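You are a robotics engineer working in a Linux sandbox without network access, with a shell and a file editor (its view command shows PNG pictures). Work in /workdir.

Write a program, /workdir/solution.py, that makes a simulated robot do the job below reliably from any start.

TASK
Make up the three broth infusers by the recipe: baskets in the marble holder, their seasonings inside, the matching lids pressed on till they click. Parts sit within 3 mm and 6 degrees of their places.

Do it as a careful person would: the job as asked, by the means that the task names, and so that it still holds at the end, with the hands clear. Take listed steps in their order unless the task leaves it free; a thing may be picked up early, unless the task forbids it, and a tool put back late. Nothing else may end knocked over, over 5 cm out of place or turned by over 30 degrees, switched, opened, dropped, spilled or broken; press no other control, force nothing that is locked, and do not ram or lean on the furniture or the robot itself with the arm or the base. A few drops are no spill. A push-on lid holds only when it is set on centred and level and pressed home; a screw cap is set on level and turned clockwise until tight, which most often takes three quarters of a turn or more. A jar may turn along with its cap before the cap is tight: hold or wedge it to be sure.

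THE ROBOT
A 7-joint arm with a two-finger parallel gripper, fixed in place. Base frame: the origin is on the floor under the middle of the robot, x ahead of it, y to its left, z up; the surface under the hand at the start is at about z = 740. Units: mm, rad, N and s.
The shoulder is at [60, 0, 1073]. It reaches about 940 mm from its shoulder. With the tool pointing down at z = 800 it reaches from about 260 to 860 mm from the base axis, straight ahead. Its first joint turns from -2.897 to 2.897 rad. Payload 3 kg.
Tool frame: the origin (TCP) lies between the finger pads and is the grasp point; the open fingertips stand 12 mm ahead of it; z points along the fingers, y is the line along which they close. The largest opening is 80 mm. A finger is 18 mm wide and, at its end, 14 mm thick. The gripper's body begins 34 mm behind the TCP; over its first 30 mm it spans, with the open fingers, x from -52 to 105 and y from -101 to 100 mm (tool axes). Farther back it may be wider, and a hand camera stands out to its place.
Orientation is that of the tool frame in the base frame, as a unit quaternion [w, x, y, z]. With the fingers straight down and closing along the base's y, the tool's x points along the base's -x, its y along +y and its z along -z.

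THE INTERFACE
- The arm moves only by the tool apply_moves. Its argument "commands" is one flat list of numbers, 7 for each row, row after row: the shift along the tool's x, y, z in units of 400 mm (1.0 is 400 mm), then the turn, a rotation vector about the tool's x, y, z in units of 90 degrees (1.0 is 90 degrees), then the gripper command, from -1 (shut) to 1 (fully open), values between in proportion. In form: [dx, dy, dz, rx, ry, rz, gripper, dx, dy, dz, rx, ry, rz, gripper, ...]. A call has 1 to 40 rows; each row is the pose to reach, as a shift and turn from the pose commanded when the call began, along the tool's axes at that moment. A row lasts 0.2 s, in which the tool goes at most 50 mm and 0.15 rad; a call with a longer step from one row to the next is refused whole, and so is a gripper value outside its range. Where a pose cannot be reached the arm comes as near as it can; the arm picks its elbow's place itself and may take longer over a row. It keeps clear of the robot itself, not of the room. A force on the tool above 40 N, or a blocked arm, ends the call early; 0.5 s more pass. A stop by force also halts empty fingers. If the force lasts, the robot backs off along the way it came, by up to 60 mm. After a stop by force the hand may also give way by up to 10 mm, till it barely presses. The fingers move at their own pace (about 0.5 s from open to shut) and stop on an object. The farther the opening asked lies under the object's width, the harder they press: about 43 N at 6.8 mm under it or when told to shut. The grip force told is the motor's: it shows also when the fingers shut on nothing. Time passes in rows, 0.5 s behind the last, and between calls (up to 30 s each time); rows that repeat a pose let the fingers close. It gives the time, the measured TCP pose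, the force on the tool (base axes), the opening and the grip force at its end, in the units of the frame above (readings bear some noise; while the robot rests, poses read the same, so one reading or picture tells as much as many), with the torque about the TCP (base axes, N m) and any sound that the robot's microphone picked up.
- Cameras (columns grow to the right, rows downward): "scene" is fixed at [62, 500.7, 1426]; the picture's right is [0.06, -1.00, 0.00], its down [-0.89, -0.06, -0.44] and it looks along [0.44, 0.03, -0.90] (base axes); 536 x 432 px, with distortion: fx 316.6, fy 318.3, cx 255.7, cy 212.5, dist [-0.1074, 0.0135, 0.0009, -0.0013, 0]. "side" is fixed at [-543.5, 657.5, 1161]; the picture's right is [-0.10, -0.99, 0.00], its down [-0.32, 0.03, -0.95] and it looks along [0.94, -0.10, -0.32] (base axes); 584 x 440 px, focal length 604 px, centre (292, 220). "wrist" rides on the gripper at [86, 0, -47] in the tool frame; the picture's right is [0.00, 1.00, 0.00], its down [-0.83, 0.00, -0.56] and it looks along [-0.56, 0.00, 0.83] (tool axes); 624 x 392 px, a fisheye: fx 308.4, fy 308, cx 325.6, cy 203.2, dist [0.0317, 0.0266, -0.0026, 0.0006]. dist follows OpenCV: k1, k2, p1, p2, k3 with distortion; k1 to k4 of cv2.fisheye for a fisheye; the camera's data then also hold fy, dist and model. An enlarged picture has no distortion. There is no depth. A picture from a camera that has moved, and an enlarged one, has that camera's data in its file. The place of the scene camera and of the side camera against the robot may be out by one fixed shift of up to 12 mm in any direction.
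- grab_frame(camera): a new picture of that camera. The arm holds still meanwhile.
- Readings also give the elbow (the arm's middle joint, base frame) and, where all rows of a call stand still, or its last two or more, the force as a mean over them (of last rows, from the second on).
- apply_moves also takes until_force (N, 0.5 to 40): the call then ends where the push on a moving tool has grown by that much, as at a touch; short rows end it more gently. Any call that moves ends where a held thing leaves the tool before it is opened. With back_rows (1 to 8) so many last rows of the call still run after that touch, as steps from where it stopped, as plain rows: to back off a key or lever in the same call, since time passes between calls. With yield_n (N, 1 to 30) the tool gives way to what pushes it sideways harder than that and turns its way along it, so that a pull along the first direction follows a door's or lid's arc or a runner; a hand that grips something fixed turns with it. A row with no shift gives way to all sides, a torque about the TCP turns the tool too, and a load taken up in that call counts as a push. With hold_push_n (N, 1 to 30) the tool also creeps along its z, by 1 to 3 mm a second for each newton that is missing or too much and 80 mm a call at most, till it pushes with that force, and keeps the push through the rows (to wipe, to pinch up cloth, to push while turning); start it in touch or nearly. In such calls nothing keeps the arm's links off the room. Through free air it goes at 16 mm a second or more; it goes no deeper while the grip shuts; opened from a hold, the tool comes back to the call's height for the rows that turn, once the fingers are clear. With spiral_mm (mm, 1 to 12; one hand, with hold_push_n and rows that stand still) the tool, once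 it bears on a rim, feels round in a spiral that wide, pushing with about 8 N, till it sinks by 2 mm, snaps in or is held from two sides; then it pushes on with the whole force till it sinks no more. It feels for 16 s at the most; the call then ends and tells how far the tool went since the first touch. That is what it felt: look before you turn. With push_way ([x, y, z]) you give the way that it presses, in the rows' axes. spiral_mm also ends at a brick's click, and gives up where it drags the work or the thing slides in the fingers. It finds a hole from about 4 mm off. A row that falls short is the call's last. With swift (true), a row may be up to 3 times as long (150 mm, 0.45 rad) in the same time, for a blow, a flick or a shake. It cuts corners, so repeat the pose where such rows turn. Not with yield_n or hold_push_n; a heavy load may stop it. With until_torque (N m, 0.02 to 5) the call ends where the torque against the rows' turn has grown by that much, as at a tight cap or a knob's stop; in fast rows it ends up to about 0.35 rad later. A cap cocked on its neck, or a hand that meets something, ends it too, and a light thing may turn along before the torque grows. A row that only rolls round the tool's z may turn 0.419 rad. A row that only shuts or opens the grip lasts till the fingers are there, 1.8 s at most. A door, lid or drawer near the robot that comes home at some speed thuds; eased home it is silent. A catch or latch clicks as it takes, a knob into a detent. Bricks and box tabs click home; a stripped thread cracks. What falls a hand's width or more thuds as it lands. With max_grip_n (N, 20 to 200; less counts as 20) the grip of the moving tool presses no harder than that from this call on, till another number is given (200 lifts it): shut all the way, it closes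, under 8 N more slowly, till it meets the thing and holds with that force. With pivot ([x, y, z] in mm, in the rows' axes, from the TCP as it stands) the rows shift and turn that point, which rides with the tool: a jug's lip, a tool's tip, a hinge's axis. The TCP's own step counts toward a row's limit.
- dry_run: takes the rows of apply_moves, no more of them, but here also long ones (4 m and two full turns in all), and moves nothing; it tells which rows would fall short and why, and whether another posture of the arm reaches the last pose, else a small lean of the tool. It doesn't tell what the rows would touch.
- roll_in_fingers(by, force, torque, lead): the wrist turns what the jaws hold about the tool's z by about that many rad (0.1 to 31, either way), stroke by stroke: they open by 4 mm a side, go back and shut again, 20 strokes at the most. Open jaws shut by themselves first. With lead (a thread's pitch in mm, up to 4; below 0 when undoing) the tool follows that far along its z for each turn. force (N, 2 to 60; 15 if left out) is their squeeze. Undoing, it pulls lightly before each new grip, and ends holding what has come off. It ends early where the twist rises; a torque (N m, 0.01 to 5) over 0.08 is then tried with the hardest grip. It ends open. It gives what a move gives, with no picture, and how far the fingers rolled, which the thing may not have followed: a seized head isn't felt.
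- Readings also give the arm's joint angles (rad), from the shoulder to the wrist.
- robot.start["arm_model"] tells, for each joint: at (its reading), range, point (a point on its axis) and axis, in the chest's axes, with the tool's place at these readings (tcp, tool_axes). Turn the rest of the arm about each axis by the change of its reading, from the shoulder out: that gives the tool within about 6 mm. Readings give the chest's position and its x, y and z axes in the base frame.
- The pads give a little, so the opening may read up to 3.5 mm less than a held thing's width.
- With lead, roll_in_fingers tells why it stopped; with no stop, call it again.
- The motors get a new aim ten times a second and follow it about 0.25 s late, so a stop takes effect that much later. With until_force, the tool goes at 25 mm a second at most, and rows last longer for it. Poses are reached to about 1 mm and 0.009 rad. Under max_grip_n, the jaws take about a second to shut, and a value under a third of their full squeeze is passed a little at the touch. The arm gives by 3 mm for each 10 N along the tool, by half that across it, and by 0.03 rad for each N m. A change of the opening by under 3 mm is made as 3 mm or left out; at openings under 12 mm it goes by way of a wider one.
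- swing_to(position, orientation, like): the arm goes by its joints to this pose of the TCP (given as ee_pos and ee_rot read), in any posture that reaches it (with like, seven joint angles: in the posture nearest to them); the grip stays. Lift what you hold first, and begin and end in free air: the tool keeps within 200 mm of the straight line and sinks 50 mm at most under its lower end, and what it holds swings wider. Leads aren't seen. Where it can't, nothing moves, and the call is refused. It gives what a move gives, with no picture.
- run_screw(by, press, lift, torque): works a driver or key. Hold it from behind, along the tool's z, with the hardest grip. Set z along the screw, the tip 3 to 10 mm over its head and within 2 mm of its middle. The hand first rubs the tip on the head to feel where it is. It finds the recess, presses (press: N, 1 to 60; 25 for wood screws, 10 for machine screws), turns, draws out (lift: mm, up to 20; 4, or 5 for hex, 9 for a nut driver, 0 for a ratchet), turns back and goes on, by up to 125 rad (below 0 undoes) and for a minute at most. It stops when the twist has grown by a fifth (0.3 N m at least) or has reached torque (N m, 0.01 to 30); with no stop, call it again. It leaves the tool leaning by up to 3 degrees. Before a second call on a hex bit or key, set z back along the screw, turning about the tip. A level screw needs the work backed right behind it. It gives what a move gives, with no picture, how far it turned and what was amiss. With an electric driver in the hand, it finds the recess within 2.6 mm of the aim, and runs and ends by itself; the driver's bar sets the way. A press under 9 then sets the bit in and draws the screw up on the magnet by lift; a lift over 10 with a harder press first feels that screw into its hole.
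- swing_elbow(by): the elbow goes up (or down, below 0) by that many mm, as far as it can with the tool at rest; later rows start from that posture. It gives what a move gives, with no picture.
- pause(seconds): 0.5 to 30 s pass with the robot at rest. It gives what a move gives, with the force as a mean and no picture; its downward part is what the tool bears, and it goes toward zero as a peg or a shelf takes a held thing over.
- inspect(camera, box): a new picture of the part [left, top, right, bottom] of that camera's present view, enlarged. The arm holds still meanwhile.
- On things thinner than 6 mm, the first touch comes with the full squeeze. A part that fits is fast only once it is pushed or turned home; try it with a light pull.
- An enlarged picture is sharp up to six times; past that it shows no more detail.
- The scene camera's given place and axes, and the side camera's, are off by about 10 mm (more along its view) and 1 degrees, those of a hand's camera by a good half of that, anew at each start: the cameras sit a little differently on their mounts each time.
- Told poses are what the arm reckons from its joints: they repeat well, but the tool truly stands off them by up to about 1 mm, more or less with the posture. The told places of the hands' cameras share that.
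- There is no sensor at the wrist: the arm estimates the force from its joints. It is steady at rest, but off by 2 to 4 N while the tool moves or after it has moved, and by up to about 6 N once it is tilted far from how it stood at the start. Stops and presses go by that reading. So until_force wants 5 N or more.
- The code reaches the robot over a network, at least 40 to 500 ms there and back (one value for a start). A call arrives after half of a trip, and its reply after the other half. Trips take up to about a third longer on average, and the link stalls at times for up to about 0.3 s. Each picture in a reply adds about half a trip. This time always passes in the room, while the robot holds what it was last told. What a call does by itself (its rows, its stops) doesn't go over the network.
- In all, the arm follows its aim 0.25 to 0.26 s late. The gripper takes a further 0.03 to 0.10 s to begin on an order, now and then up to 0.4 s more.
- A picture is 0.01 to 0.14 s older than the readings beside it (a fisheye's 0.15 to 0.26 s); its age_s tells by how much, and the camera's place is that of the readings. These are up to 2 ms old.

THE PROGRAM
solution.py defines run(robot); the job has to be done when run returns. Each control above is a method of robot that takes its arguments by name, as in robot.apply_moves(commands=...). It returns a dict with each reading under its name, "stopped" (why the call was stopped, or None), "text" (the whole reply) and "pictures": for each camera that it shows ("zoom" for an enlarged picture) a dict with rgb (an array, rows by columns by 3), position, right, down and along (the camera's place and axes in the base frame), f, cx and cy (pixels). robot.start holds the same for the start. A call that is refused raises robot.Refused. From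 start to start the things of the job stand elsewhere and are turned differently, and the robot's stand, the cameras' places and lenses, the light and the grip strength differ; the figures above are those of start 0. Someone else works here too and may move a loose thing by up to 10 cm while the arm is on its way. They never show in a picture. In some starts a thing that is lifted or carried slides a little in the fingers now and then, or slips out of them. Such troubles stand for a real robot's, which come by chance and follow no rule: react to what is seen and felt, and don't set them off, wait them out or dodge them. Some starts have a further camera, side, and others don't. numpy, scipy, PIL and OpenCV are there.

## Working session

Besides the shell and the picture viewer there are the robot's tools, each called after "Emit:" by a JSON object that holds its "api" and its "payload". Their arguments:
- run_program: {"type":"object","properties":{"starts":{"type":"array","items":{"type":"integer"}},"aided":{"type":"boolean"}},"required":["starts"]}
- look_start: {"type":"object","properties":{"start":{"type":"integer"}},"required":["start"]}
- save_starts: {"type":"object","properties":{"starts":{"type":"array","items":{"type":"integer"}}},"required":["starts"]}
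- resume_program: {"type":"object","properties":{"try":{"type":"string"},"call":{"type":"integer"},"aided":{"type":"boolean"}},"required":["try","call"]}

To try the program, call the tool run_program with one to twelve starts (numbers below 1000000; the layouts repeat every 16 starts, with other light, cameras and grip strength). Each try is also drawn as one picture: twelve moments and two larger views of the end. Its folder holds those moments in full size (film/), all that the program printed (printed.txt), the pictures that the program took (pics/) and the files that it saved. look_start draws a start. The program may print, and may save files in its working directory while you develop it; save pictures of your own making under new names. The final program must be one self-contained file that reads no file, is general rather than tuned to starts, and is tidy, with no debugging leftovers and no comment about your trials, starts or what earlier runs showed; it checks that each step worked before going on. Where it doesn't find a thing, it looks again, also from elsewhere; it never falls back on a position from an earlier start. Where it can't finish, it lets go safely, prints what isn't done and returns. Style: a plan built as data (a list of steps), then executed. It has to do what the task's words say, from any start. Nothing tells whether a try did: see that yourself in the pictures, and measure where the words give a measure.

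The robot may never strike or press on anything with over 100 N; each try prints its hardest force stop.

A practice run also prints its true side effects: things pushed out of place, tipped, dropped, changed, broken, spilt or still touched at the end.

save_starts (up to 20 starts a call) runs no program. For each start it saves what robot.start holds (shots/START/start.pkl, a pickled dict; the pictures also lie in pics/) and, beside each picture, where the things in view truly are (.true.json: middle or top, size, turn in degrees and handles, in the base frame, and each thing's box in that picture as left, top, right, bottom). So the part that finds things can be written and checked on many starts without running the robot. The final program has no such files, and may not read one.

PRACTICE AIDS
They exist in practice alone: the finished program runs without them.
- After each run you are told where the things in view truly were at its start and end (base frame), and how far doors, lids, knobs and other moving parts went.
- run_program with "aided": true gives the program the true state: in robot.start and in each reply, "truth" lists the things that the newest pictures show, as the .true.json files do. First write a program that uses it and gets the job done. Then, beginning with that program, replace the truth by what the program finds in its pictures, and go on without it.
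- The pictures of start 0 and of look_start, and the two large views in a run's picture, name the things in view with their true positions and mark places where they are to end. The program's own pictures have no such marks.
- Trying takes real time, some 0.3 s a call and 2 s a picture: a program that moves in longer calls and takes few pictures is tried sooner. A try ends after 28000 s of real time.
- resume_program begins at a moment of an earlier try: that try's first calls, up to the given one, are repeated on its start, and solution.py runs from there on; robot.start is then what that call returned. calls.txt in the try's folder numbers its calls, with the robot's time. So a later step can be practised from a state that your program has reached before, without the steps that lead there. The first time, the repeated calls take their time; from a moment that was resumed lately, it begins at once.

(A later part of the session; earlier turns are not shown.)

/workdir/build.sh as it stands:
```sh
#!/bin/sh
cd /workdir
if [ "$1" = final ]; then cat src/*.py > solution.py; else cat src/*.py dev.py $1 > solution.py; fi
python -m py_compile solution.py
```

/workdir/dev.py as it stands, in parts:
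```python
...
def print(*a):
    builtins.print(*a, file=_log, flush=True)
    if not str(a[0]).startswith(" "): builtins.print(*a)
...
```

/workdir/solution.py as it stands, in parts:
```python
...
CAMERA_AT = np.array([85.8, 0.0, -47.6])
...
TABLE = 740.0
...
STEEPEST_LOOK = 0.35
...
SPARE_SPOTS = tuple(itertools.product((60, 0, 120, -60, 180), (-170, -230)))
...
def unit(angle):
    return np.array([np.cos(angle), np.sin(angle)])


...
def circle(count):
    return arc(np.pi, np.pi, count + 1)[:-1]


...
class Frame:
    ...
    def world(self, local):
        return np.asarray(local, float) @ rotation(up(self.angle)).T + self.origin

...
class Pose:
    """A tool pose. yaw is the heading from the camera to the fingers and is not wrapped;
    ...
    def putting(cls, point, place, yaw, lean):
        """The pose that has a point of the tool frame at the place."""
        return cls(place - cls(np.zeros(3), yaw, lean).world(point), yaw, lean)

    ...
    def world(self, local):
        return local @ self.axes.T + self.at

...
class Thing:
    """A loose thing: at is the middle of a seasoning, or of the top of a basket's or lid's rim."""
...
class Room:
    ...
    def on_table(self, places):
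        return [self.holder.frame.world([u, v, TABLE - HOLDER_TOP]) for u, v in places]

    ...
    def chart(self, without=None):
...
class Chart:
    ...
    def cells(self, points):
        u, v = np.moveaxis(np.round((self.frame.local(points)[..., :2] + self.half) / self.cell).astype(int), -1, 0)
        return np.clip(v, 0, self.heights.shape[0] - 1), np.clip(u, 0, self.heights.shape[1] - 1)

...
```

```bash
cd /workdir && sed -n 520,1020p solution.py
```

```text
    """The holder's rough frame: from a yellow patch, the way along which the labels' plain ends line up."""
    places, colours = view.plan(np.array([*view.at[:2], HOLDER_TOP]), 750, 3.0)
    ends = np.array([[[u + 92 + side * along, v, 0] for along in (28, 33, 38) for v in (-2, 5, 12)]
                     for u in WELL_U.values() for side in (-1, 1)])
    best, most = None, 0.45
    for blob in blobs(tint(colours, "yellow") > 0.4, 1800 / 9, 4200 / 9):
        tries = [(Frame(places[blob].mean(0), angle), scale)
                 for angle in np.radians(np.arange(0, 360)) for scale in (0.95, 0.975, 1.0, 1.025, 1.05)]
        seen = view.colours(np.array([frame.world(ends * scale).reshape(-1, 3) for frame, scale in tries]))
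        seen = seen.reshape(len(tries), 3, 2, -1, 3)
        shares = np.stack([np.clip(tint(seen[:, k], colour), 0, 0.8).mean(-1) for k, colour in enumerate(WELL_U)], 1)
        scores = np.nan_to_num(shares.min((1, 2)) + shares.mean((1, 2))) / 2
        if scores.max() > most:
            frame, scale = tries[scores.argmax()]
            best, most = Frame(frame.world([92 * scale, -LABEL_V, 0]), wrap(frame.angle)), scores.max()
    return best


def label_outlines(holder):
    outward = np.repeat([[1.0, 0, 0], [-1, 0, 0], [0, 1, 0], [0, -1, 0]], 14, axis=0)
    along = np.cross(up(1), outward)
    edge = (outward + np.tile(np.linspace(-0.9, 0.9, 14), 4)[:, None] * along) * LABEL_HALF
    turn = rotation(up(holder.angle)).T
    return [Outline(holder.world(edge + [u, LABEL_V, 0.3]), outward @ turn, along @ turn, colour)
            for colour, u in WELL_U.items()]


def fit_holder(view, rough, reaches):
    """The holder's frame in one picture."""
    values, _ = fit(view, lambda values: label_outlines(Frame(values[:3], values[3])),
                    np.r_[rough.origin, rough.angle], np.array([20.0, 20.0, 20.0, 0.2]), reaches)
    return Frame(values[:3], values[3])


def calibrate(views, frames):
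    """The camera's mount and the holder's frame that explain all pictures at once, given its frame in each.
    The last three values are how far each colour bleeds over its edge."""
    traces = [[Trace.near(view, outline, 3) for outline in label_outlines(frame)] for view, frame in zip(views, frames)]

    def cost(values, scale):
        outlines = label_outlines(Frame(values[:3], values[3] / 100))
        for view in views:
            view.correct(values[4:10])
        misses = [trace.misses(outline) + bleed for row in traces for trace, outline, bleed in zip(row, outlines, values[10:])]
        return np.r_[softened(np.concatenate(misses) / scale) * scale, 8 * (values[2] - HOLDER_TOP), values[4:] / 5]

    values = np.r_[frames[0].origin, frames[0].angle * 100, np.zeros(9)]
    for scale in (30.0, 1.0):
        values = least_squares(cost, values, args=(scale,), max_nfev=30).x
    return values[4:10], Frame(values[:3], values[3] / 100)


# ---------------------------------------------------------------- baskets and lids

def wall_outline(view, colour, top, axes, outward, radius, depth, side):
    """The silhouette of a round wall in the given directions from its axis."""
    edge = top + radius * outward
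    facing = side * ((view.at - edge) * outward).sum(1) > 0
    return Outline(edge - depth * np.outer(facing, axes[:, 2]), side * outward, np.cross(axes[:, 2], outward), colour)


def rim_outlines(view, kind, colour, top, axes):
    """The silhouette of a basket's band or a lid's disc, given the middle of its top and its axes."""
    return [wall_outline(view, colour, top, axes, circle(60) @ axes.T, *wall) for wall in RIMS[kind]]


def search_reaches(view, place, play):
    pixel = np.linalg.norm(place - view.at) / view.lens[0, 0]
    return [max(3.0, reach / pixel) for reach in (play, play / 2, play / 4, 1.0)]


def fit_rim(view, kind, colour, top, play):
    """The middle of an upright rim's top, from a guess that is off by up to play, and the share of it that is seen."""
    return fit(view, lambda top: rim_outlines(view, kind, colour, top, np.eye(3)),
               top, np.array([2 * play, 2 * play, 6.0]), search_reaches(view, top, play))


def fit_held(view, kind, colour, top, pose):
    """Like fit_rim for a part that may have slid and swung between the pads. Also gives its swing, a rotation vector."""
    across, hinge, along = pose.axes.T
    pivot = top + up(KNOB_HEIGHT - 2 if kind == "lid" else -RIMS["basket"][0][1] / 2)

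    def placed(values):
        axes = rotation(values[3] * hinge)
        return pivot + values[:3] @ [across, hinge, along] + axes @ (top - pivot), axes

    def model(values):
        place, axes = placed(values)
        if kind == "basket":
            return rim_outlines(view, kind, colour, place, axes)
        near = wall_outline(view, colour, place, axes, arc(pose.yaw + np.pi, 1.8, 40) @ axes.T, *RIMS[kind][0])
        far = [wall_outline(view, colour, place + rise * axes[:, 2], axes, arc(pose.yaw, 6 / radius, 12) @ axes.T, radius, 0, 1)
               for radius, rise in ((RIMS[kind][0][0], 0.0), (KNOB_WIDTH / 2, KNOB_HEIGHT))]
        return [near, max(far, key=lambda outline: view.project(outline.points)[:, 1].mean())]

    values, share = fit(view, model, np.zeros(4), np.array([4.0, 1.0, 4.0, 0.3]), search_reaches(view, top, 10.0))
    return placed(values)[0], values[3] * hinge, share


def spot_rims(view, kind, colour, middle, reach):
    """Likely places of a rim of that kind and colour, at the height of the middle, the best first."""
    places, colours = view.plan(middle - up(RIMS[kind][0][1] / 2), reach + 42, 1.5)
    coloured = np.clip(np.nan_to_num(tint(colours, colour)), 0, 0.8).astype(np.float32)
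    radius = np.hypot(*np.mgrid[-42:42.1:1.5, -42:42.1:1.5])
    zones = {"basket": ((25, 30, 1), (0, 16, -1), (36, 42, -0.5)), "lid": ((0, 16, 0.5), (16, 28, 0.5), (33, 40, -1))}
    kernel = sum(weight * zone / zone.sum() for low, high, weight in zones[kind]
                 for zone in [(low <= radius) & (radius <= high)])
    score = cv2.filter2D(coloured, -1, kernel, borderType=cv2.BORDER_CONSTANT)
    peaks = (score == cv2.dilate(score, np.ones((21, 21)))) & (score > {"basket": 0.15, "lid": 0.45}[kind])
    return [np.r_[place[:2], middle[2]] for place in places[peaks][np.argsort(-score[peaks])[:4]]]


def spot_colour(view, colour, middle, reach):
    """The middles of the patches and rings of that colour, at the height of the middle, the largest first."""
    places, colours = view.plan(middle, reach, 1.0)
    coloured = tint(cv2.GaussianBlur(colours, (0, 0), 1.0), colour) > 0.35
    patches = [places[group & coloured] for group in blobs(cv2.dilate(coloured.astype(np.uint8), disc(8)), 1000, 8000)]
    return [(patch.min(0) + patch.max(0)) / 2 for patch in sorted(patches, key=len, reverse=True) if len(patch) > 80]


def painted(view, kind, top, axes, middle, reach):
    """The cells of 1 mm round the middle in which a basket or lid with that top and those axes shows its colour."""
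    def solid(radius, *rises):
        points = top + np.vstack([radius * ring + rise * axes[:, 2] for rise in rises])
        hull = cv2.convexHull(np.int32(8 * ((view.level(points, middle[2]) - middle)[:, :2] + reach)))
        return cv2.fillConvexPoly(np.zeros((2 * reach + 1,) * 2, np.uint8), hull, 1, shift=3) > 0

    ring, (radius, depth, _) = circle(24) @ axes.T, RIMS[kind][0]
    shown = solid(radius, -depth, 0)
    if kind == "lid":
        shown |= solid(KNOB_WIDTH / 2, 0, KNOB_HEIGHT)
    if (view.at - top) @ axes[:, 2] < -depth:
        return shown & ~solid(STEEL_RADIUS[kind], -RIM_HEIGHT[kind], -depth)
    for radius, depth, _ in RIMS[kind][1:]:
        shown &= ~(solid(radius, 0) & solid(radius, -depth))
    return shown


def fit_fallen(views, kind, colour, middle):
    """The middle of the top and the lean of a basket or lid that may lie any way, and the share of it that is seen."""
    def placed(values):
        return middle + values[:3], values[3:] * min(1.0, most / np.linalg.norm(values[3:]))

    def covered(values):
        top, lean = placed(values)
        axes = rotation([-lean[1], lean[0], 0])
        return np.concatenate([stain[painted(view, kind, top, axes, middle, 80)] for view, stain in zip(views, stains)])

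    stains = [np.nan_to_num(np.clip(5 * tint(view.plan(middle, 80, 1.0)[1], colour) - 2, -0.25, 1)) for view in views]
    most = {"basket": 1.7, "lid": np.pi}[kind]
    bounds = [(-30, 30), (-30, 30), (TABLE - middle[2], TABLE + 95 - middle[2]), (-most, most), (-most, most)]
    best = min((differential_evolution(lambda values: -covered(values).sum(), bounds, popsize=8, tol=0.005, maxiter=80,
                                       polish=False, seed=seed) for seed in range(8)), key=lambda result: result.fun)
    cells = covered(best.x)
    return *placed(best.x), (cells > 0).sum() / max(np.count_nonzero(cells), 500)


# ---------------------------------------------------------------- card, board and clutter

def stereo(first, second):
    """The places of the marks that two pictures have in common."""
    sift = cv2.SIFT_create(contrastThreshold=0.015)
    (marks, looks), (others, other_looks) = (
        sift.detectAndCompute(cv2.cvtColor(view.picture["rgb"], cv2.COLOR_RGB2GRAY), None) for view in (first, second))
    pairs = [best for best, next_best in cv2.BFMatcher().knnMatch(looks, other_looks, k=2)
             if best.distance < 0.8 * next_best.distance]
    rays = first.rays([marks[pair.queryIdx].pt for pair in pairs])
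    other_rays = second.rays([others[pair.trainIdx].pt for pair in pairs])
    across, base = np.cross(rays, other_rays), second.at - first.at
    size = np.linalg.norm(across, axis=1) + 1e-9
    depth = (np.cross(base, other_rays) * across).sum(1) / size ** 2
    return (first.at + depth[:, None] * rays)[(np.abs(across @ base) / size < 1.5) & (depth > 0)]


def on_card(u, rise):
    """Card frame places from the distance to the right and up the slope."""
    return np.stack([u, rise * np.sin(CARD_LEAN), rise * np.cos(CARD_LEAN)], -1)


def find_card(views, holder):
    """The ground under the recipe card, in the frame of its lower right corner; or None."""
    marks = holder.local(np.vstack([stereo(*pair) for pair in itertools.combinations(views, 2)]))
    u, v, z = (marks + up(HOLDER_TOP - TABLE)).T
    raised = (z > 40) & (z < 270) & (v > 40) & (v < 400) & (np.abs(u) < 450)
    if raised.sum() < 15:
        return None
    u, foot = u[raised], (v - z * np.tan(CARD_LEAN))[raised]
    line = least_squares(lambda ab: ab[0] + ab[1] * u - foot, [np.median(foot), 0.0], loss="cauchy", f_scale=3.0)
    if (np.abs(line.fun) < 4).sum() < 15:
        return None
    frame = Frame(holder.world([0, line.x[0], TABLE - HOLDER_TOP]), holder.angle + np.arctan(line.x[1]))
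    along = np.arange(-600.0, 500.0)
    places = frame.world(on_card(*np.meshgrid(along, np.arange(20.0, 160.0, 2))))
    light = np.concatenate([view.colours(places).min(-1) for view in views])
    paper = np.nanquantile(np.vstack([light, 0 * along]), 0.7, axis=0)
    window = np.r_[-np.ones(20), np.ones(20), np.zeros(int(CARD_WIDTH) - 40), np.ones(20), -np.ones(20)]
    right = along[np.correlate(paper, window).argmax() + len(window) - 20]
    return Slab(Frame(frame.world([right, 0, 0]), frame.angle), (-CARD_WIDTH, 0), (0, CARD_LENGTH * np.sin(CARD_LEAN)))


def find_board(view, white):
    """The top of the dark board, if all of it is in the picture; or None."""
    places, colours = view.plan(np.array([*view.at[:2], BOARD_TOP]), 400, 2.0)
    dark = (classify(cv2.GaussianBlur(colours, (0, 0), 0.8), white) == "board").astype(np.uint8)
    dark = cv2.morphologyEx(dark, cv2.MORPH_OPEN, disc(1))
    solid = cv2.morphologyEx(cv2.morphologyEx(dark, cv2.MORPH_CLOSE, disc(8)), cv2.MORPH_OPEN, disc(20))
    for blob in blobs(solid, 38000 / 4, 65000 / 4):
        middle, (width, length), degrees = cv2.minAreaRect(places[blob][:, :2].astype(np.float32))
        if blob.sum() * 4 > 0.8 * width * length:
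            frame = Frame(np.array([*middle, BOARD_TOP]), np.radians(degrees))
            return Slab(frame, (-width / 2, width / 2), (-length / 2, length / 2))
    return None


def find_clutter(views, white, middle, reach):
    """Places where something hides the table in one picture while none shows it bare.
    What is known has to be hidden in the pictures."""
    places = np.vstack([Frame(np.array([*middle[:2], TABLE + height])).grid((reach, reach), 3.0)
                        for height in np.linspace(0, CLUTTER_HEIGHT, 12)])
    covered, bare = [], []
    for view in views:
        colours = cv2.GaussianBlur(view.colours(places), (0, 0), 0.5)
        bare.append(np.isin(classify(colours, white), ("table", "shadow")))
        covered.append(~np.isnan(colours[..., 0]) & (apart(view.level(places, TABLE), middle) < reach))
    taken = np.any(covered, 0) & ~np.any(bare, 0)
    return places[cv2.morphologyEx(taken.astype(np.uint8), cv2.MORPH_OPEN, disc(2)) > 0]


# ---------------------------------------------------------------- seasonings

def surface(kind):
    """Points on a seasoning, about its middle."""
    shape, size, _ = SEASONINGS[kind]
    points = np.array([[*(np.cos(rise) * way[:2]), np.sin(rise)]
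                       for rise in np.linspace(-1.5, 1.5, 12) for way in circle(24) @ rotation(up(0.01))])
    for axes in ROUND_ABOUT[shape]:
        points[:, axes] /= np.linalg.norm(points[:, axes], axis=1, keepdims=True)
    return points * size / 2


def spot_seasonings(view, white, middle, reach):
    """(kind, place at the height of the middle) of all patches with a seasoning's shade and size."""
    places, colours = view.plan(middle, reach + 20, 1.0)
    names = classify(cv2.GaussianBlur(colours, (0, 0), 0.8), white)
    radius = np.hypot(*np.mgrid[-20:21, -20:21])
    core, ring = radius <= 7.5, (radius >= 15) & (radius <= 20)
    found = []
    for kind in SEASONINGS:
        score = cv2.filter2D((names == kind).astype(np.float32), -1, core / core.sum() - 1.5 * ring / ring.sum())
        found += [(kind, places[blob].mean(0)) for blob in blobs(score > 0.55, 3, 400)]
    return found


def silhouette(names, kind):
    """The cells (of 0.5 mm) that the seasoning in the middle covers, or None."""
    around, counts = np.unique(np.r_[names[0], names[-1], names[:, 0], names[:, -1]], return_counts=True)
    mask = ~np.isin(names, [*GROUNDS, *PALE, *around[counts > 60]]) | np.isin(names, PALE if kind in PALE else kind)
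    if kind not in PALE:
        mask = cv2.morphologyEx(mask.astype(np.uint8), cv2.MORPH_CLOSE, disc(4))
    mask = cv2.morphologyEx(mask.astype(np.uint8), cv2.MORPH_OPEN, disc(14 if kind in PALE else 6))
    return next((blob for blob in blobs(mask, 600, 3200) if blob[38:59, 38:59].mean() > 0.5), None)


def lettering(colours, white, blob):
    """The depth of the darkest stroke in a patch: it tells a label from a pale seasoning."""
    light = np.where(blob, cv2.GaussianBlur(np.nan_to_num(shades(colours, white)[..., 2]), (0, 0), 1.0), -3.0)
    return cv2.morphologyEx(light, cv2.MORPH_BLACKHAT, disc(12))[cv2.erode(blob.astype(np.uint8), disc(5)) > 0].max()


def fit_seasoning(view, white, kind, guess):
    """The middle and the heading that explain a seasoning's silhouette near the guess, and the misfit; or None."""
    places, colours = view.plan(guess, 24, 0.5)
    names = classify(cv2.GaussianBlur(colours, (0, 0), 1.0), white)
    blob = silhouette(names, kind)
    if blob is None or np.isnan(colours[cv2.dilate(blob.astype(np.uint8), disc(2)) > 0]).any():
        return None
    ways, sight = circle(24)[:, :2], guess - view.at
    extents = ((places[blob] - guess)[:, :2] @ ways.T).max(0)
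    basis, points, fits = np.c_[ways, np.ones(len(ways))], surface(kind), []
    for heading in np.radians(np.arange(0, 180, 3)):
        turned = points @ rotation(up(heading)).T
        shadow = turned[:, :2] - np.outer(turned[:, 2], sight[:2] / sight[2])
        values, squares = np.linalg.lstsq(basis, extents - (shadow @ ways.T).max(0), rcond=None)[:2]
        fits.append((np.sqrt(squares[0] / len(ways)), heading, *values))
    misfit, heading, dx, dy, growth = min(fits)
    misfit += abs(growth) / 2 + (12 * lettering(colours, white, blob) if kind in PALE else 3 * (names[blob] != kind).mean())
    return (guess + [dx, dy, 0], heading, misfit) if misfit < (3.0 if kind in PALE else 4.0) else None


def inside(view, white, top):
    """The shades, in cells of 1 mm, of what lies in the basket with that top."""
    middle = np.array([*top[:2], WELL_FLOOR + 14])
    places, colours = view.plan(middle, 45, 1.0)
    seen = shades(cv2.GaussianBlur(colours, (0, 0), 1.2), white)
    around = apart(places, middle) > 38
    return np.where(apart(places, middle)[..., None] < 25, seen - np.nanmedian(seen[around], 0), 0)


def changed_area(before, now):
    changed = (np.abs(now - before) > [0.15, 0.15, 0.2]).any(-1)
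    return cv2.morphologyEx(changed.astype(np.uint8), cv2.MORPH_OPEN, disc(2)).sum()


# ---------------------------------------------------------------- what stands where, and ways past it

@dataclass(eq=False)
class Thing:
    """A loose thing: at is the middle of a seasoning, or of the top of a basket's or lid's rim."""
    kind: str
    colour: str
    at: np.ndarray
    heading: float = 0.0
    misfit: float = 0.0

    @property
    def name(self):
        return self.kind, self.colour

    @property
    def width(self):
        """What the fingers span."""
        return {"basket": 2 * RIMS["basket"][0][0], "lid": KNOB_WIDTH}.get(self.kind) or SEASONINGS[self.kind][1][1]

    @property
    def height(self):
        """How far at lies over the foot."""
        return RIM_HEIGHT.get(self.kind) or SEASONINGS[self.kind][1][2] / 2

    @property
    def period(self):
        """The least turn after which it looks the same; a small one for round things."""
        shape, (length, width, _), _ = SEASONINGS.get(self.kind, ("drum", (0, 0, 0), None))
        return np.pi if length > width else np.pi / 2 if shape == "block" else np.pi / 12

    @property
    def tiers(self):
        """Upright cylinders that cover it: radius, and top over at."""
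        if self.kind in SEASONINGS:
            return [(np.hypot(*SEASONINGS[self.kind][1][:2]) / 2 - 1, self.height + 2)]
        return [(RIMS[self.kind][0][0], 0.0)] + [(KNOB_WIDTH / 2, KNOB_HEIGHT)] * (self.kind == "lid")

    @property
    def foot(self):
        return self.at + circle(16) * self.tiers[0][0] - up(self.height)

    def overlaps(self, other):
        return apart(self.at, other.at) < max(self.tiers[0][0], other.tiers[0][0], 12.0)


@dataclass
class Held:
    """A thing in the fingers, which span that width of it: with the tool at grip, it is upright at its place."""
    thing: Thing
    grip: Pose
    width: float

    @property
    def jaws(self):
        """The opening with which the fingers go round it."""
        return self.width + 17

    @property
    def load(self):
        """Its foot in the tool frame."""
        return self.grip.local(self.thing.foot)

    def pose_for(self, place, yaw):
        lean = rotation(up(yaw - self.grip.yaw))[:2, :2] @ self.grip.lean
        return Pose.putting(self.grip.local(self.thing.at), place, yaw, lean)

    def askew(self, yaw, heading):
        """How far from the heading the thing lies when the tool has that yaw."""
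        turns = 2 * np.pi / self.thing.period
        return abs(wrap((self.thing.heading + yaw - self.grip.yaw - heading) * turns)) / turns


class Room:
    """The kit on the table."""

    def __init__(self, holder):
        self.holder = Slab(holder, HOLDER_U, HOLDER_V)
        self.card = self.board = None
        self.clutter = cKDTree(np.zeros((0, 3)))
        self.loose, self.baskets, self.lids = [], {}, {}

    def well(self, colour):
        """Where the top of that basket's rim belongs."""
        return self.holder.frame.world([WELL_U[colour], 0, WELL_FLOOR + RIM_HEIGHT["basket"] - HOLDER_TOP])

    def known(self, kind, colour):
        return [thing for thing in self.loose if thing.name == (kind, colour)]

    def on_table(self, places):
        return [self.holder.frame.world([u, v, TABLE - HOLDER_TOP]) for u, v in places]

    def hide_kit(self, views, *more):
        """Blanks out the card, the loose things and what more sets of points span."""
        sheet = on_card(*np.meshgrid(np.linspace(-CARD_WIDTH - 5, 5, 20), np.linspace(-5, CARD_LENGTH, 20)))
        loose = [np.vstack([thing.foot, thing.foot + up(thing.height + 10)]) for thing in self.loose]
        for view, points in itertools.product(views, (self.card.frame.world(sheet.reshape(-1, 3)), *loose, *more)):
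            view.hide(points)

    def label(self, colour):
        """Points on that colour's label."""
        return self.holder.frame.world(box_points(np.c_[-LABEL_HALF, LABEL_HALF], 10) + [WELL_U[colour], LABEL_V, 0])

    def band(self, colour):
        """Points on each of several pieces of the band of that colour's basket, once it is seated."""
        return [np.vstack([self.baskets[colour].at + radius * arc(angle, 0.3, 3) - up(rise)
                           for radius, depth, _ in RIMS["basket"] for rise in (0, depth)])
                for angle in np.arange(0, 2 * np.pi, 0.5) if colour in self.baskets]

    def lid_place(self, colour):
        return self.baskets[colour].at + up(RIMS["lid"][0][1])

    def rest(self, view, point, height):
        """Where a thing seen at the point stands, given the point's height over its foot.
        None if what is seen there is the card or clutter."""
        seen = view.level(point, np.arange(TABLE, TABLE + 260, 3)[:, None])
        under = self.card.frame.local(seen)
        if (self.card.covers(seen) & (under[:, 2] * np.tan(CARD_LEAN) < under[:, 1]) & (seen[:, 2] > point[2] - 8)).any():
            return None
        for slab in (self.holder, self.board):
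            place = slab and view.level(point, slab.frame.origin[2] + height)
            if slab and slab.covers(place):
                return place
        return None if self.clutter.query(seen)[0].min() < 3 else view.level(point, TABLE + height)

    def may_be_food(self, view, place):
        """Whether what is seen at the place is near the board or the holder, and neither a label nor a seated basket."""
        if not self.board or not (self.board.covers(place, 100) or self.holder.covers(place, 250)):
            return False
        aside = self.holder.frame.local(view.level(place, HOLDER_TOP)) - [0, LABEL_V, 0]
        for colour, u in WELL_U.items():
            if (np.abs(aside - [u, 0, 0]) < LABEL_HALF + 1).all() and tint(view.colours(place[None, None]), colour) > 0.2:
                return False
        return all(apart(view.level(place, np.linspace(place[2], basket.at[2], 8)[:, None]), basket.at).min() > 31
                   for basket in self.baskets.values())

    def chart(self, without=None):
        frame, half, cell = self.holder.frame, np.array([700.0, 460.0]), 2.0
        cells = frame.grid(half, cell)
        heights = np.full(cells.shape[:2], TABLE, np.float32)
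        for slab in filter(None, (self.board, self.holder)):
            heights[slab.covers(cells)] = slab.frame.origin[2]
        if self.card:
            under = self.card.covers(cells, 3.0)
            heights[under] = TABLE + np.maximum(self.card.frame.local(cells[under])[:, 1], 3) / np.tan(CARD_LEAN)
        chart = Chart(frame, half, cell, heights, self.clutter)
        for thing in (*self.loose, *self.baskets.values(), *self.lids.values()):
            for radius, top in thing.tiers if thing is not without else ():
                row, column = chart.cells(thing.at)
                window = np.s_[max(row - 20, 0):row + 21, max(column - 20, 0):column + 21]
                np.maximum(heights[window], thing.at[2] + top, out=heights[window],
                           where=apart(cells[window], thing.at) <= radius)
        chart.layers = [cv2.dilate(heights, disc(margin / cell)) + margin for margin in MARGINS]
        return chart


@dataclass
class Chart:
    """The heights of the kit on the table, copies of them swollen by each of the margins, and the clutter's points."""
    frame: Frame
    half: np.ndarray
    cell: float
    heights: np.ndarray
    clutter: cKDTree
    layers: list = None

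    def cells(self, points):
        u, v = np.moveaxis(np.round((self.frame.local(points)[..., :2] + self.half) / self.cell).astype(int), -1, 0)
        return np.clip(v, 0, self.heights.shape[0] - 1), np.clip(u, 0, self.heights.shape[1] - 1)

    def clearance(self, poses, points):
        """The largest of the margins that the tool frame points keep in all the poses."""
        places = np.vstack([pose.world(points) for pose in poses])
        cells, gap = self.cells(places), self.clutter.query(places, distance_upper_bound=MARGINS[-1])[0].min()
        return max([0.0] + [margin for margin, layer in zip(MARGINS, self.layers)
                            if margin <= gap and (places[:, 2] >= layer[cells]).all()])

    def cramp(self, pose, opening):
        """A cost for how tight a pose and the way down to it are for the arm and the hand; infinite if it can't be taken."""
        poses = [pose.shifted(up(rise)) for rise in np.linspace(0, HOVER, 5)]
        body = poses[0].reachable() and poses[-1].reachable() and self.clearance(poses, BODY_POINTS)
        if not body or not self.clearance(poses, np.vstack(finger_points(opening))):
            return np.inf
        wound_up = pose.yaw - azimuth(pose.at) < ROLL[0] + 0.15
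        grazing = self.clutter.query(pose.world(BODY_POINTS), distance_upper_bound=10.0)[0].min() < np.inf
        return 12 / body + max(0.0, pose.posture()[0] - 690) / 25 + 3 * wound_up + 10 * grazing

    def roomiest(self, choices, opening, what):
        return cheapest(choices, lambda pose: self.cramp(pose, opening), f"no room to {what}")

    def route(self, start, goal, opening, load, shunned):
        """The corners of a short, low way. load are points of a held thing; it isn't carried over the shunned places."""
        def length(way):
            return sum(np.linalg.norm(b.at - a.at) for a, b in zip([start, *way], way))

        def risk(way):
            poses = [pose for a, b in zip([start, *way], way) for pose in a.line_to(b, 10.0, 0.08)]
            if not at_start:
```

```bash
cd /workdir && sed -n 1020,1520p solution.py
```

```text
            if not at_start:
                poses = [pose for pose in poses if np.linalg.norm(pose.at - start.at) > 25] or poses
            kept = self.clearance(poses[::5], hand) and self.clearance(poses, hand)
            if not kept or not all(pose.reachable() for pose in poses[4:]):
                return np.inf
            over = any(apart(pose.at, place) < 50 for pose in poses for place in shunned)
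            return 500 * (max(0.0, margin / kept - 1) + over)

        hand = np.vstack([BODY_POINTS, *finger_points(opening, 10.0), load])
        at_start = self.clearance([start], hand)
        margin = min(MARGINS[2], at_start or MARGINS[1], self.clearance([goal], hand))
        low, high = sorted((start.at[2], goal.at[2]))
        detours = [end + way * reach for way in circle(10)
                   for end, reach in ((start.at, 75), (start.at, 150), (goal.at, 75), (goal.at, 150), ((start.at + goal.at) / 2, 180))]
        upright = [Pose(np.r_[SHOULDER[:2] + 560 * unit(azimuth(end.at)), TABLE + 180], end.yaw) for end in (start, goal)]
        ways = [[goal]]
        for z in (low, *(high + np.array([0, 20, 40, 60, 80, 120, 160]))):
            first, last = start.raised_to(z), goal.raised_to(max(z, goal.at[2]))
            ways += [[first, last, goal], [first, *upright, goal], [first, *upright, last, goal]]
            for detour in detours:
                between = first.towards(last, apart(detour, start.at) / (apart(detour, start.at) + apart(detour, goal.at)))
                between.at = np.array([*detour[:2], z])
                ways += [[first, between, last, goal], [first, between, between.raised_to(last.at[2]), last, goal]]
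        return cheapest([(way, length(way)) for way in ways], risk, "no clear way")


def cheapest(choices, surcharge, failure):
    """Of (choice, cost) pairs, the choice for which the cost and its surcharge together are least."""
    best, least = None, np.inf
    for choice, cost in sorted(choices, key=lambda pair: pair[1]):
        total = cost + surcharge(choice) if cost < least else np.inf
        if total < least:
            best, least = choice, total
    if best is None:
        raise NoRoom(failure)
    return best


def grips(thing):
    """The ways to hold a thing, each with a cost for how far it is from square and upright.
    Where the hand has no room to span a basket, it may pinch its wall."""
    twists = 0.15 * np.arange(-3, 4) if thing.period > 2 else 0.15 * np.arange(-5, 6) if thing.period > 1 else (0, 0.13)
    lists = (0.0, -0.15, 0.15) if thing.kind in SEASONINGS else (0.0,)
    shifts = (0.0, -STEEL_RADIUS["basket"], STEEL_RADIUS["basket"]) if thing.kind == "basket" else (0.0,)
    floor = thing.at[2] - (0.0 if thing.kind == "lid" else thing.height)
    for tilt, twist, aside, shift in itertools.product(0.1 * np.arange(-9, 9), twists, lists, shifts):
        lowest = floor + 2.2 + PAD_HALF * (np.cos(tilt) + abs(np.sin(tilt))) + abs(aside) * (thing.width / 2 + 14)
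        cost = 2.5 * abs(tilt) + 3 * (tilt > STEEPEST_LOOK) + 3 * abs(twist) * (thing.period > 1) + 15 * abs(aside) + abs(shift) / 2
        for yaw in yaws(thing.at, thing.period, thing.heading + twist):
            across = unit(yaw + np.pi / 2)
            middle = np.array([*(thing.at[:2] + shift * across), max(lowest, thing.at[2] + GRIP_RISE["basket"])])
            grip = Pose.putting(up(PAD_MIDDLE), middle, yaw, tilt * unit(yaw) + aside * across)
            yield Held(thing, grip, WALL_WIDTH if shift else thing.width), cost


def fallen_grips(kind, colour, top, lean):
    """The ways to hold a basket or lid that lies askew, each with the pose to take it from and a cost.
    The pads close square to its lean; a lid with its knob down is taken across its disc."""
    slant = np.linalg.norm(lean)
    upturned = kind == "lid" and slant > 1.7
    rise = -RIMS["lid"][0][1] if upturned else GRIP_RISE[kind]
    middle = top + rise * rotation([-lean[1], lean[0], 0])[:, 2]
    thing = Thing(kind, colour, middle - up(rise))
    for yaw, tilt in itertools.product(yaws(top, np.pi, np.arctan2(lean[1], lean[0])), 0.1 * np.arange(-10, 9)):
        pose, grip = (Pose.putting(up(PAD_MIDDLE), middle, yaw, tilt * unit(yaw) + turn) for turn in (0.0, lean))
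        held = Held(thing, grip, 2 * RIMS[kind][0][0] if upturned else thing.width)
        yield (held, pose), 5 * abs(grip.tilt) + 2.5 * abs(tilt)


def standings(held, spot):
    """The poses from which to let go of a part on the table, each with a cost for how far it still leans and drops."""
    for yaw, short in itertools.product(yaws(spot, np.pi / 6), 0.2 * np.arange(7 if held.thing.kind == "lid" else 2)):
        pose = Pose(spot, yaw, (held.grip.tilt - np.copysign(short, held.grip.tilt)) * unit(yaw))
        foot, hand = (pose.world(points)[:, 2].min() - TABLE for points in (held.load, BODY_POINTS))
        drop = max(0.0, foot - hand + MARGINS[1] + 1)
        if drop < 80:
            yield pose.shifted(up(drop - foot)), 10 * short + drop / 2


# ---------------------------------------------------------------- looking and handling

class Cook:
    """Looks round the table and carries out the steps."""

    def __init__(self, robot):
        self.robot, self.arm = robot, Arm(robot)
        self.mount, self.white, self.room = np.zeros(6), None, None
        self.wanted = [(step.kind, step.colour if step.kind in RIMS else "") for step in PLAN]
        self.held = self.taken = self.last_seen = None
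        self.well_poses, self.insides, self.clicked = {}, {}, set()

    # ------------------------------------------------------------ looking

    def look(self):
        view = View(self.robot.grab_frame(camera="wrist")["pictures"]["wrist"], self.mount)
        if self.mount.any():
            for points in finger_points(self.arm.opening, 10.0):
                view.hide(self.arm.pose.world(points))
        return view

    def look_from(self, pose):
        self.arm.go(pose, settle=3)
        return self.look()

    def viewpoint(self, target, height, tilts=(-0.55,), turn=0.0):
        """The pose that has the camera as nearly straight over the target as the arm can get, turned about that far."""
        outward, choices = unit(azimuth(target)), []
        liked = Pose(target, self.arm.aim.yaw + turn, self.arm.aim.lean)
        for pull, tilt, yaw in itertools.product(range(0, 240, 30), tilts, yaws(target, np.pi / 6, self.arm.aim.yaw)):
            pose = Pose.putting(CAMERA_AT, target + [*(-pull * outward), height], yaw, tilt * unit(yaw) + pull / height / 2 * outward)
            choices.append((pose, pull / 20 + 0.3 * pose.turn_to(liked)))
        return self.room.chart().roomiest(choices, OPEN, "look")

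    def look_down(self, target, height, turn=0.0):
        self.travel(self.viewpoint(target, height, turn=turn), self.room.chart(), OPEN)
        return self.look()

    def look_at_well(self, colour):
        """A close picture of a well, each time from the same pose."""
        if colour not in self.well_poses:
            self.well_poses[colour] = self.viewpoint(self.room.well(colour), 150, (-0.55, -0.35))
        self.travel(self.well_poses[colour], self.room.chart(), OPEN)
        return self.look()

    def find_holder(self):
        start = azimuth(self.arm.aim.at)
        for turn in (0.0, -0.6, -1.2, -1.8, 0.6, 1.2):
            heading = start + turn
            holder = spot_holder(self.look_from(Pose(np.r_[SHOULDER[:2] + 430 * unit(heading), 1080], heading)))
            if holder:
                return holder
        raise Trouble("the holder is not to be seen")

    def calibrate(self, holder):
        """Pictures the holder from all round, which fixes both its place and the camera's. Returns the pictures."""
        views, frames = [], []
        for target, turn, tilt, distance in HOLDER_VIEWS:
            yaw = holder.angle + np.pi / 2 + turn
            pose = Pose.putting(CAMERA_AT + distance * CAMERA_AXES[:, 2], holder.world(target), yaw, tilt * unit(yaw))
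            view = self.look_from(pose) if pose.reachable() else None
            rough = view and spot_holder(view)
            if rough:
                views.append(view)
                frames.append(fit_holder(view, rough, (8, 4)))
        if len(views) < 4:
            raise Trouble("the holder is not to be seen well enough")
        for _ in range(2):
            mount, holder = calibrate(views, frames)
            frames = [fit_holder(view, holder, (4, 3)) for view in views]
        self.mount, self.room = mount, Room(holder)
        marble = holder.world([[[u, v, 0] for u in (-132, -46, 46, 132) for v in range(-28, 40, 4)]])
        self.white = np.nanmedian(np.vstack([view.colours(marble) for view in views]), (0, 1))
        return views

    def survey(self):
        """Finds the holder, the card, the board and the loose things."""
        views = self.calibrate(self.find_holder())
        room = self.room
        room.card = find_card(views, room.holder.frame)
        if not room.card:
            raise Trouble("the recipe card is not to be seen")
        for lookout in room.on_table(LOOKOUTS):
            view = self.look_down(lookout, 340)
            board = None if room.board else find_board(view, self.white)
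            room.board = room.board or board
            self.notice(view, lookout, 260)
            if board:
                beyond = 1.5 * board.frame.origin - 0.5 * room.holder.frame.origin
                self.note_clutter([view, self.look_down(beyond, 340)])
            if room.board and len(room.loose) >= len(self.wanted):
                return
        if not room.board:
            raise Trouble("the board is not to be seen")

    def note_clutter(self, views):
        room = self.room
        room.hide_kit(views, *(slab.frame.world(box_points((slab.u, slab.v, (TABLE - slab.frame.origin[2], 0)), 20))
                               for slab in (room.holder, room.board)))
        room.clutter = cKDTree(find_clutter(views, self.white, room.board.frame.origin, 360))

    def sightings(self, view, middle, reach):
        """The things still wanted that a picture shows round the middle; of baskets and lids, those that stand free."""
        room = self.room
        for kind, colour in {name for name in self.wanted if name[0] in RIMS}:
            for guess in spot_rims(view, kind, colour, np.array([*middle[:2], TABLE + RIM_HEIGHT[kind]]), reach):
                guess = room.rest(view, guess, RIM_HEIGHT[kind])
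                if guess is None or room.holder.covers(guess, 15):
                    continue
                top, share = fit_rim(view, kind, colour, guess, 5.0)
                if share > 0.7 and np.linalg.norm(top - view.level(top, guess[2])) < 0.07 * np.linalg.norm(top - view.at):
                    yield Thing(kind, colour, view.level(top, guess[2]), misfit=1 - share)
        for kind, guess in spot_seasonings(view, self.white, np.array([*middle[:2], BOARD_TOP + 8]), reach):
            guess = room.rest(view, guess, SEASONINGS[kind][1][2] / 2)
            if (kind, "") in self.wanted and guess is not None and room.may_be_food(view, guess):
                found = fit_seasoning(view, self.white, kind, guess)
                if found:
                    yield Thing(kind, "", *found)

    def notice(self, view, middle, reach):
        """Brings the list of loose things up to date with a picture. Returns those seen in it."""
        known, kept = self.room.loose, []
        seen = [thing for thing in self.sightings(view, middle, reach) if apart(thing.at, middle) < 1.3 * reach]
        doubts = {thing: thing.misfit - 0.5 * any(other.name == thing.name and thing.overlaps(other) for other in known)
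                  for thing in seen}
        for thing in known:
            if apart(thing.at, middle) > reach - 10 or np.isnan(view.colours(thing.foot[None] + up(thing.height))).any():
                doubts[thing] = thing.misfit + 0.5
        for thing in sorted(doubts, key=doubts.get):
            alike = sum(other.name == thing.name for other in kept)
            if alike < self.wanted.count(thing.name) and not any(map(thing.overlaps, kept)):
                kept.append(thing)
        self.room.loose = kept
        return [thing for thing in seen if thing in kept]

    def spot_fallen(self, kind, colour, view, middle):
        """The top and the lean of a basket or lid that lies askew round the middle of a picture; or None.
        It doesn't show against the label of its colour, so that is looked at from the side."""
        room, label = self.room, self.room.label(colour)
        room.hide_kit([view], label, *room.band(colour))
        patches = spot_colour(view, colour, middle + up(35), 200)[:2]
        if apart(middle, label.mean(0)) < 60:
            patches.append(label.mean(0) + up(20))
        for patch in patches:
            views = [self.look_down(patch + aside, 210) for aside in 80 * circle(3)]
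            room.hide_kit(views, label)
            top, lean, share = fit_fallen(views, kind, colour, patch)
            if share > 0.8:
                return top, lean
        return None

    def locate(self, kind, colour):
        """The known things of that kind. If there are none, looks for them, first where one was lost."""
        room, places = self.room, self.room.on_table(LOOKOUTS)
        if self.last_seen is not None:
            lost = np.array([*self.last_seen[:2], TABLE])
            places = [lost, *(lost + 110 * circle(3)), *sorted(places, key=lambda place: apart(place, lost))]
        while places and not room.known(kind, colour):
            place = places.pop(0)
            view = self.look_down(place, 370)
            self.notice(view, place, 260)
            fallen = kind in RIMS and not room.known(kind, colour) and self.spot_fallen(kind, colour, view, place)
            if fallen:
                self.stand_up(kind, colour, *fallen)
        if not room.known(kind, colour):
            raise Trouble(f"the {kind} is not to be seen")
        return room.known(kind, colour)

    # ------------------------------------------------------------ moving and gripping

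    def travel(self, goal, chart, jaws=None, shunned=()):
        arm = self.arm
        load = self.held.load if self.held else np.zeros((0, 3))
        way = chart.route(arm.aim, goal, max(jaws or 0.0, arm.opening), load, shunned)
        arm.raise_elbow()
        arm.go(*way, jaws=jaws, step=25.0 if self.held else 45.0, settle=3)

    def hold_for(self, thing):
        chart = self.room.chart(without=thing)
        choices = [(held, cost + 0.25 * held.grip.turn_to(self.arm.aim)) for held, cost in grips(thing)]
        return cheapest(choices, lambda held: chart.cramp(held.grip, held.jaws), f"no room to grip the {thing.kind}")

    def close_look(self, thing, attempt):
        """A picture of a thing: first from over its grip, if the camera has it in view from there, then from other sides."""
        with suppress(NoRoom):
            held = not attempt and self.hold_for(thing)
            if held and held.grip.tilt < STEEPEST_LOOK:
                self.travel(held.grip.shifted(up(HOVER)), self.room.chart(), held.jaws)
                return self.look()
        return self.look_down(thing.at, 170 + 15 * attempt, turn=(-1) ** attempt * attempt / 2)

    def approach(self, kind, colour):
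        """Goes to a thing of that kind, till it is seen from close by where it is expected. Returns it."""
        room = self.room
        for attempt in range(6):
            thing = min(self.locate(kind, colour), key=lambda thing: apart(thing.at, room.holder.frame.origin))
            self.last_seen = thing.at
            with suppress(NoRoom):
                for found in self.notice(self.close_look(thing, attempt), thing.at, 90):
                    if found.name == thing.name and apart(found.at, thing.at) < 12:
                        return found
        raise Trouble(f"the {kind} can't be made out from close by")

    def fetch(self, kind, colour):
        held = self.hold_for(self.approach(kind, colour))
        self.travel(held.grip.shifted(up(HOVER)), self.room.chart(), held.jaws)
        self.room.loose.remove(held.thing)
        self.take(held, held.grip)

    def take(self, held, pose):
        """Comes down from over the pose, grips and lifts."""
        arm, kind = self.arm, held.thing.kind
        limit = 200.0 if kind in SOFT else 20.0 if kind in SEASONINGS else 40.0
        arm.go(pose, slack=3.0, step=5.0, settle=2, until_force=8.0, max_grip_n=limit)
        self.held = self.taken = held
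        if kind not in SOFT:
            arm.go(arm.aim, jaws=0.0)
        elif not arm.pinch(held.width):
            self.release()
        self.check_grip()
        arm.go(pose.shifted(up(HOVER)), step=12.0)

    def stand_up(self, kind, colour, top, lean):
        """Takes a basket or lid that lies askew and stands it on a spare spot."""
        arm, room, chart = self.arm, self.room, self.room.chart()
        held, pose = cheapest(fallen_grips(kind, colour, top, lean), lambda way: chart.cramp(way[1], way[0].jaws),
                              f"no room to grip the fallen {kind}")
        spots = [spot for spot in room.on_table(SPARE_SPOTS) if (chart.layers[-1][chart.cells(spot + 30 * circle(12))] < TABLE + 25).all()]
        down = chart.roomiest([(other, cost + apart(spot, top) / 100 + 0.25 * other.turn_to(pose))
                               for spot in spots for other, cost in standings(held, spot)], held.jaws, f"stand the {kind} up")
        self.travel(pose.shifted(up(2 * HOVER)), chart, held.jaws)
        self.take(held, pose)
        self.haul(down.shifted(up(HOVER)), down.at)
        arm.move(down, step=5.0, settle=2, until_force=8.0)
        self.release()
        room.loose.append(Thing(kind, colour, np.array([*arm.aim.world(held.load).mean(0)[:2], TABLE + held.thing.height])))

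    def holding(self):
        """Whether the thing taken is in the fingers. A pinch on soft food is too light to tell by its force."""
        arm, held = self.arm, self.held
        return held and abs(arm.opening - held.width) < 9 and (held.thing.kind in SOFT or arm.reply["grasp_force"] > 3.0)

    def check_grip(self):
        if not self.holding():
            raise Trouble("it is not in the fingers")

    def carry(self, place, hover, heading=None):
        """Takes the held thing to that height over the place. Returns the tool's yaw for setting it down."""
        yaw = self.yaw_for(place, heading)
        self.haul(self.held.pose_for(place + up(hover), yaw), place)
        return yaw

    def yaw_for(self, place, heading=None):
        held, choices = self.held, []
        for yaw in yaws(place, np.pi / 12, held.grip.yaw):
            pose = held.pose_for(place, yaw)
            askew = 0.0 if heading is None else held.askew(yaw, heading)
            choices.append((pose, 0.25 * pose.turn_to(self.arm.aim) + askew))
        return self.room.chart().roomiest(choices, held.width + 14, f"set the {held.thing.kind} down").yaw

    def haul(self, goal, place):
        """Travels with the held thing, but not over any open basket other than one at the place."""
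        shunned = [basket.at for colour, basket in self.room.baskets.items()
                   if colour not in self.room.lids and apart(basket.at, place) > 30]
        self.travel(goal, self.room.chart(), shunned=shunned)
        self.check_grip()

    def show_lid(self, place):
        """Holds the lid near the place, where the camera sees nothing of its colour behind it."""
        held, room, yaw = self.held, self.room, self.yaw_for(place)
        alike = np.vstack([room.label(held.thing.colour), place + 30 * circle(24), place + 30 * circle(24) - up(15)])
        chart, choices = room.chart(), []
        for aside in np.vstack([reach * circle(12) for reach in (50, 70, 90, 110, 130)]):
            spot = place + aside + up(45)
            pose = held.pose_for(spot, yaw)
            camera = pose.world(CAMERA_AT)
            behind = camera + (alike - camera) * (spot[2] - camera[2]) / (alike[:, 2:] - camera[2])
            if (apart(behind, spot).min() > 40 and chart.clearance([pose], held.load) > MARGINS[1]
                    and all(apart(pose.at, basket.at) > 60 for colour, basket in room.baskets.items() if colour not in room.lids)):
                choices.append((pose, (apart(spot, place) + 0.3 * apart(spot, self.arm.aim.at)) / 40))
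        self.haul(chart.roomiest(choices, KNOB_WIDTH, "look at the lid"), place)

    def measure_held(self):
        """Sees how the basket or lid now sits in the fingers."""
        thing, pose = self.held.thing, self.arm.pose
        expected = pose.world(self.held.grip.local(thing.at))
        top, slant, share = fit_held(self.look(), thing.kind, thing.colour, expected, pose)
        if share > 0.45:
            upright = rotation(-slant) if np.linalg.norm(slant) > 0.05 else np.eye(3)
            self.held = Held(Thing(thing.kind, thing.colour, pose.at + upright @ (top - pose.at)),
                             Pose.of(pose.at, upright @ pose.axes, pose.yaw), self.held.width)

    def release(self):
        arm = self.arm
        arm.move(arm.aim, jaws=max(arm.opening, self.held.width if self.held else 0) + 12, settle=1)
        self.held = None
        arm.go(arm.aim.shifted(up(HOVER)), step=15.0)

    def recover(self):
        """Puts back what is still held, and lifts the hand clear."""
        arm = self.arm
        if self.holding():
            try:
                arm.go(arm.aim.shifted(up(20)), step=10.0)
                place, yaw = self.taken.thing.at, self.taken.grip.yaw
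                self.travel(self.held.pose_for(place + up(HOVER), yaw), self.room.chart())
            except Trouble as trouble:
                print(f"The {self.held.thing.kind} goes down where it is: {trouble}.")
            foot = arm.aim.world(self.held.load)[:, 2].min()
            if self.holding():
                arm.move(arm.aim.shifted(up(TABLE - 2 - foot)), step=5.0, until_force=6.0)
        if self.held:
            self.last_seen = arm.aim.at
            self.release()
        arm.move(arm.aim.raised_to(max(arm.aim.at[2], TABLE + 100)), step=15.0)

    # ------------------------------------------------------------ the steps and their checks

    def seat(self, step):
        arm, well, depth = self.arm, self.room.well(step.colour), HOLDER_TOP - WELL_FLOOR
        self.fetch(step.kind, step.colour)
        for _ in range(3):
            yaw = self.carry(well, depth + 16)
            if self.held.grip.tilt < STEEPEST_LOOK:
                self.measure_held()
            seated = self.held.pose_for(well, yaw)
            arm.go(seated.shifted(up(depth + 6)), step=6.0, settle=2)
            arm.sink_to(seated, 5.0)
            if arm.pose.at[2] < seated.at[2] + 5:
                return self.release()
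            arm.go(seated.shifted(up(depth + 16)), step=6.0)
        raise Trouble("the basket does not go into its well")

    def seated(self, step):
        """Whether the basket is in its well. Notes its place and how it looks inside."""
        well, view = self.room.well(step.colour), self.look_at_well(step.colour)
        top, share = fit_rim(view, "basket", step.colour, well, 4.0)
        if share < 0.7 or apart(top, well) > 3 or abs(top[2] - well[2]) > 7:
            return False
        self.room.baskets[step.colour] = Thing("basket", step.colour, view.level(top, well[2]))
        self.insides[step.colour] = inside(view, self.white, view.level(top, well[2]))
        return True

    def add(self, step):
        arm, holder = self.arm, self.room.holder.frame
        self.fetch(step.kind, "")
        corner = Frame(self.room.baskets[step.colour].at, holder.angle).world([*np.multiply(step.corner, 7.0), 0])
        place = corner + up(self.held.thing.height + 0.3)
        yaw = self.carry(place, 18, holder.angle + np.pi / 2)
        arm.go(self.held.pose_for(place, yaw), step=5.0, settle=2, until_force=8.0)
        self.release()

    def added(self, step):
        before = self.insides[step.colour]
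        if not self.seated(step):
            raise Trouble(f"the {step.colour} basket has left its well")
        return changed_area(before, self.insides[step.colour]) > 60

    def press(self, step):
        arm, place = self.arm, self.room.lid_place(step.colour)
        self.fetch(step.kind, step.colour)
        for _ in range(3):
            self.show_lid(place)
            self.measure_held()
            closed = self.held.pose_for(place, self.carry(place, 25))
            arm.go(closed.shifted(up(12)), step=6.0, settle=2)
            if arm.press_home(closed):
                self.clicked.add(step.colour)
                return self.release()
            arm.go(closed.shifted(up(25)), step=6.0)
        raise Trouble("the lid does not click")

    def pressed(self, step):
        if step.colour not in self.clicked:
            return False
        place = self.room.lid_place(step.colour)
        top, share = fit_rim(self.look_at_well(step.colour), "lid", step.colour, place, 4.0)
        if share < 0.7 or apart(top, place) > 3:
            return False
        self.room.lids[step.colour] = Thing("lid", step.colour, place)
        return True

    def passes(self, check, step):
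        """The outcome of a check, which gets a second try if the hand is held up on its way to look."""
        with suppress(Trouble):
            return check(step)
        self.recover()
        return check(step)

    def carry_out(self, step):
        """Tries a step till its check is passed. Returns whether it was."""
        do, check = {"seat": (self.seat, self.seated), "add": (self.add, self.added),
                     "press": (self.press, self.pressed)}[step.action]
        for _ in range(ATTEMPTS):
            self.taken = None
            try:
                do(step)
            except Trouble as trouble:
                print(f"Could not {step}: {trouble}.")
                self.recover()
            if self.taken and self.passes(check, step):
                self.wanted.pop(0)
                return True
        return False


def run(robot):
    cook, steps = Cook(robot), list(PLAN)
    try:
        cook.survey()
        while steps and cook.carry_out(steps[0]):
            steps.pop(0)
    except (Trouble, robot.Refused) as trouble:
        print(f"Stopped: {trouble}.")
    with suppress(Trouble, robot.Refused):
        cook.recover()
        cook.arm.move(cook.arm.aim.shifted(up(2 * HOVER)))
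    for step in steps:
        print(f"Not done: {step}.")
```

```bash
cd /workdir && cat ed.py && cp solution.py /tmp/before.py && python - <<'EOF'
import glob
reps = [
("""        spots = [spot for spot in room.on_table(SPARE_SPOTS) if (chart.layers[-1][chart.cells(spot + 30 * circle(12))] < TABLE + 25).all()]
""",
"""        spots = [spot for spot in room.on_table(SPARE_SPOTS)
                 if (chart.layers[-1][chart.cells(spot + 30 * circle(12))] < TABLE + 25).all()]
"""),
("""        detours = [end + way * reach for way in circle(10)
                   for end, reach in ((start.at, 75), (start.at, 150), (goal.at, 75), (goal.at, 150), ((start.at + goal.at) / 2, 180))]
""",
"""        detours = [end + way * reach for way in circle(10)
                   for end, reach in ((start.at, 75), (start.at, 150), (goal.at, 75), (goal.at, 150),
                                      ((start.at + goal.at) / 2, 180))]
"""),
("""        cost = 2.5 * abs(tilt) + 3 * (tilt > STEEPEST_LOOK) + 3 * abs(twist) * (thing.period > 1) + 15 * abs(aside) + abs(shift) / 2
""",
"""        cost = (2.5 * abs(tilt) + 3 * (tilt > STEEPEST_LOOK) + 3 * abs(twist) * (thing.period > 1)
                + 15 * abs(aside) + abs(shift) / 2)
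"""),
("""            pose = Pose.putting(CAMERA_AT, target + [*(-pull * outward), height], yaw, tilt * unit(yaw) + pull / height / 2 * outward)
""",
"""            pose = Pose.putting(CAMERA_AT, target + [*(-pull * outward), height], yaw,
                                tilt * unit(yaw) + pull / height / 2 * outward)
"""),
("""        room.loose.append(Thing(kind, colour, np.array([*arm.aim.world(held.load).mean(0)[:2], TABLE + held.thing.height])))
""",
"""        room.loose.append(Thing(kind, colour,
                                np.array([*arm.aim.world(held.load).mean(0)[:2], TABLE + held.thing.height])))
"""),
]
for a,b in reps:
    n=0
    for f in glob.glob('src/*.py'):
        s=open(f).read()
        if a in s:
            open(f,'w').write(s.replace(a,b)); n+=1
    print(n)
EOF
./build.sh final && python - <<'EOF'
import ast
print(ast.dump(ast.parse(open('/tmp/before.py').read()))==ast.dump(ast.parse(open('/workdir/solution.py').read())))
EOF
awk 'length>128{print FNR": "length}' solution.py
```

```text
def sub(p,a,b):
    s=open('src/'+p).read(); assert s.count(a)>=1,(p,a); open('src/'+p,'w').write(s.replace(a,b))
def between(p,a,b,new):
    s=open('src/'+p).read(); i=s.index(a); j=s.index(b,i+1) if b else len(s); open('src/'+p,'w').write(s[:i]+new+s[j:])
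1
1
1
1
1
True
1382: 131
```

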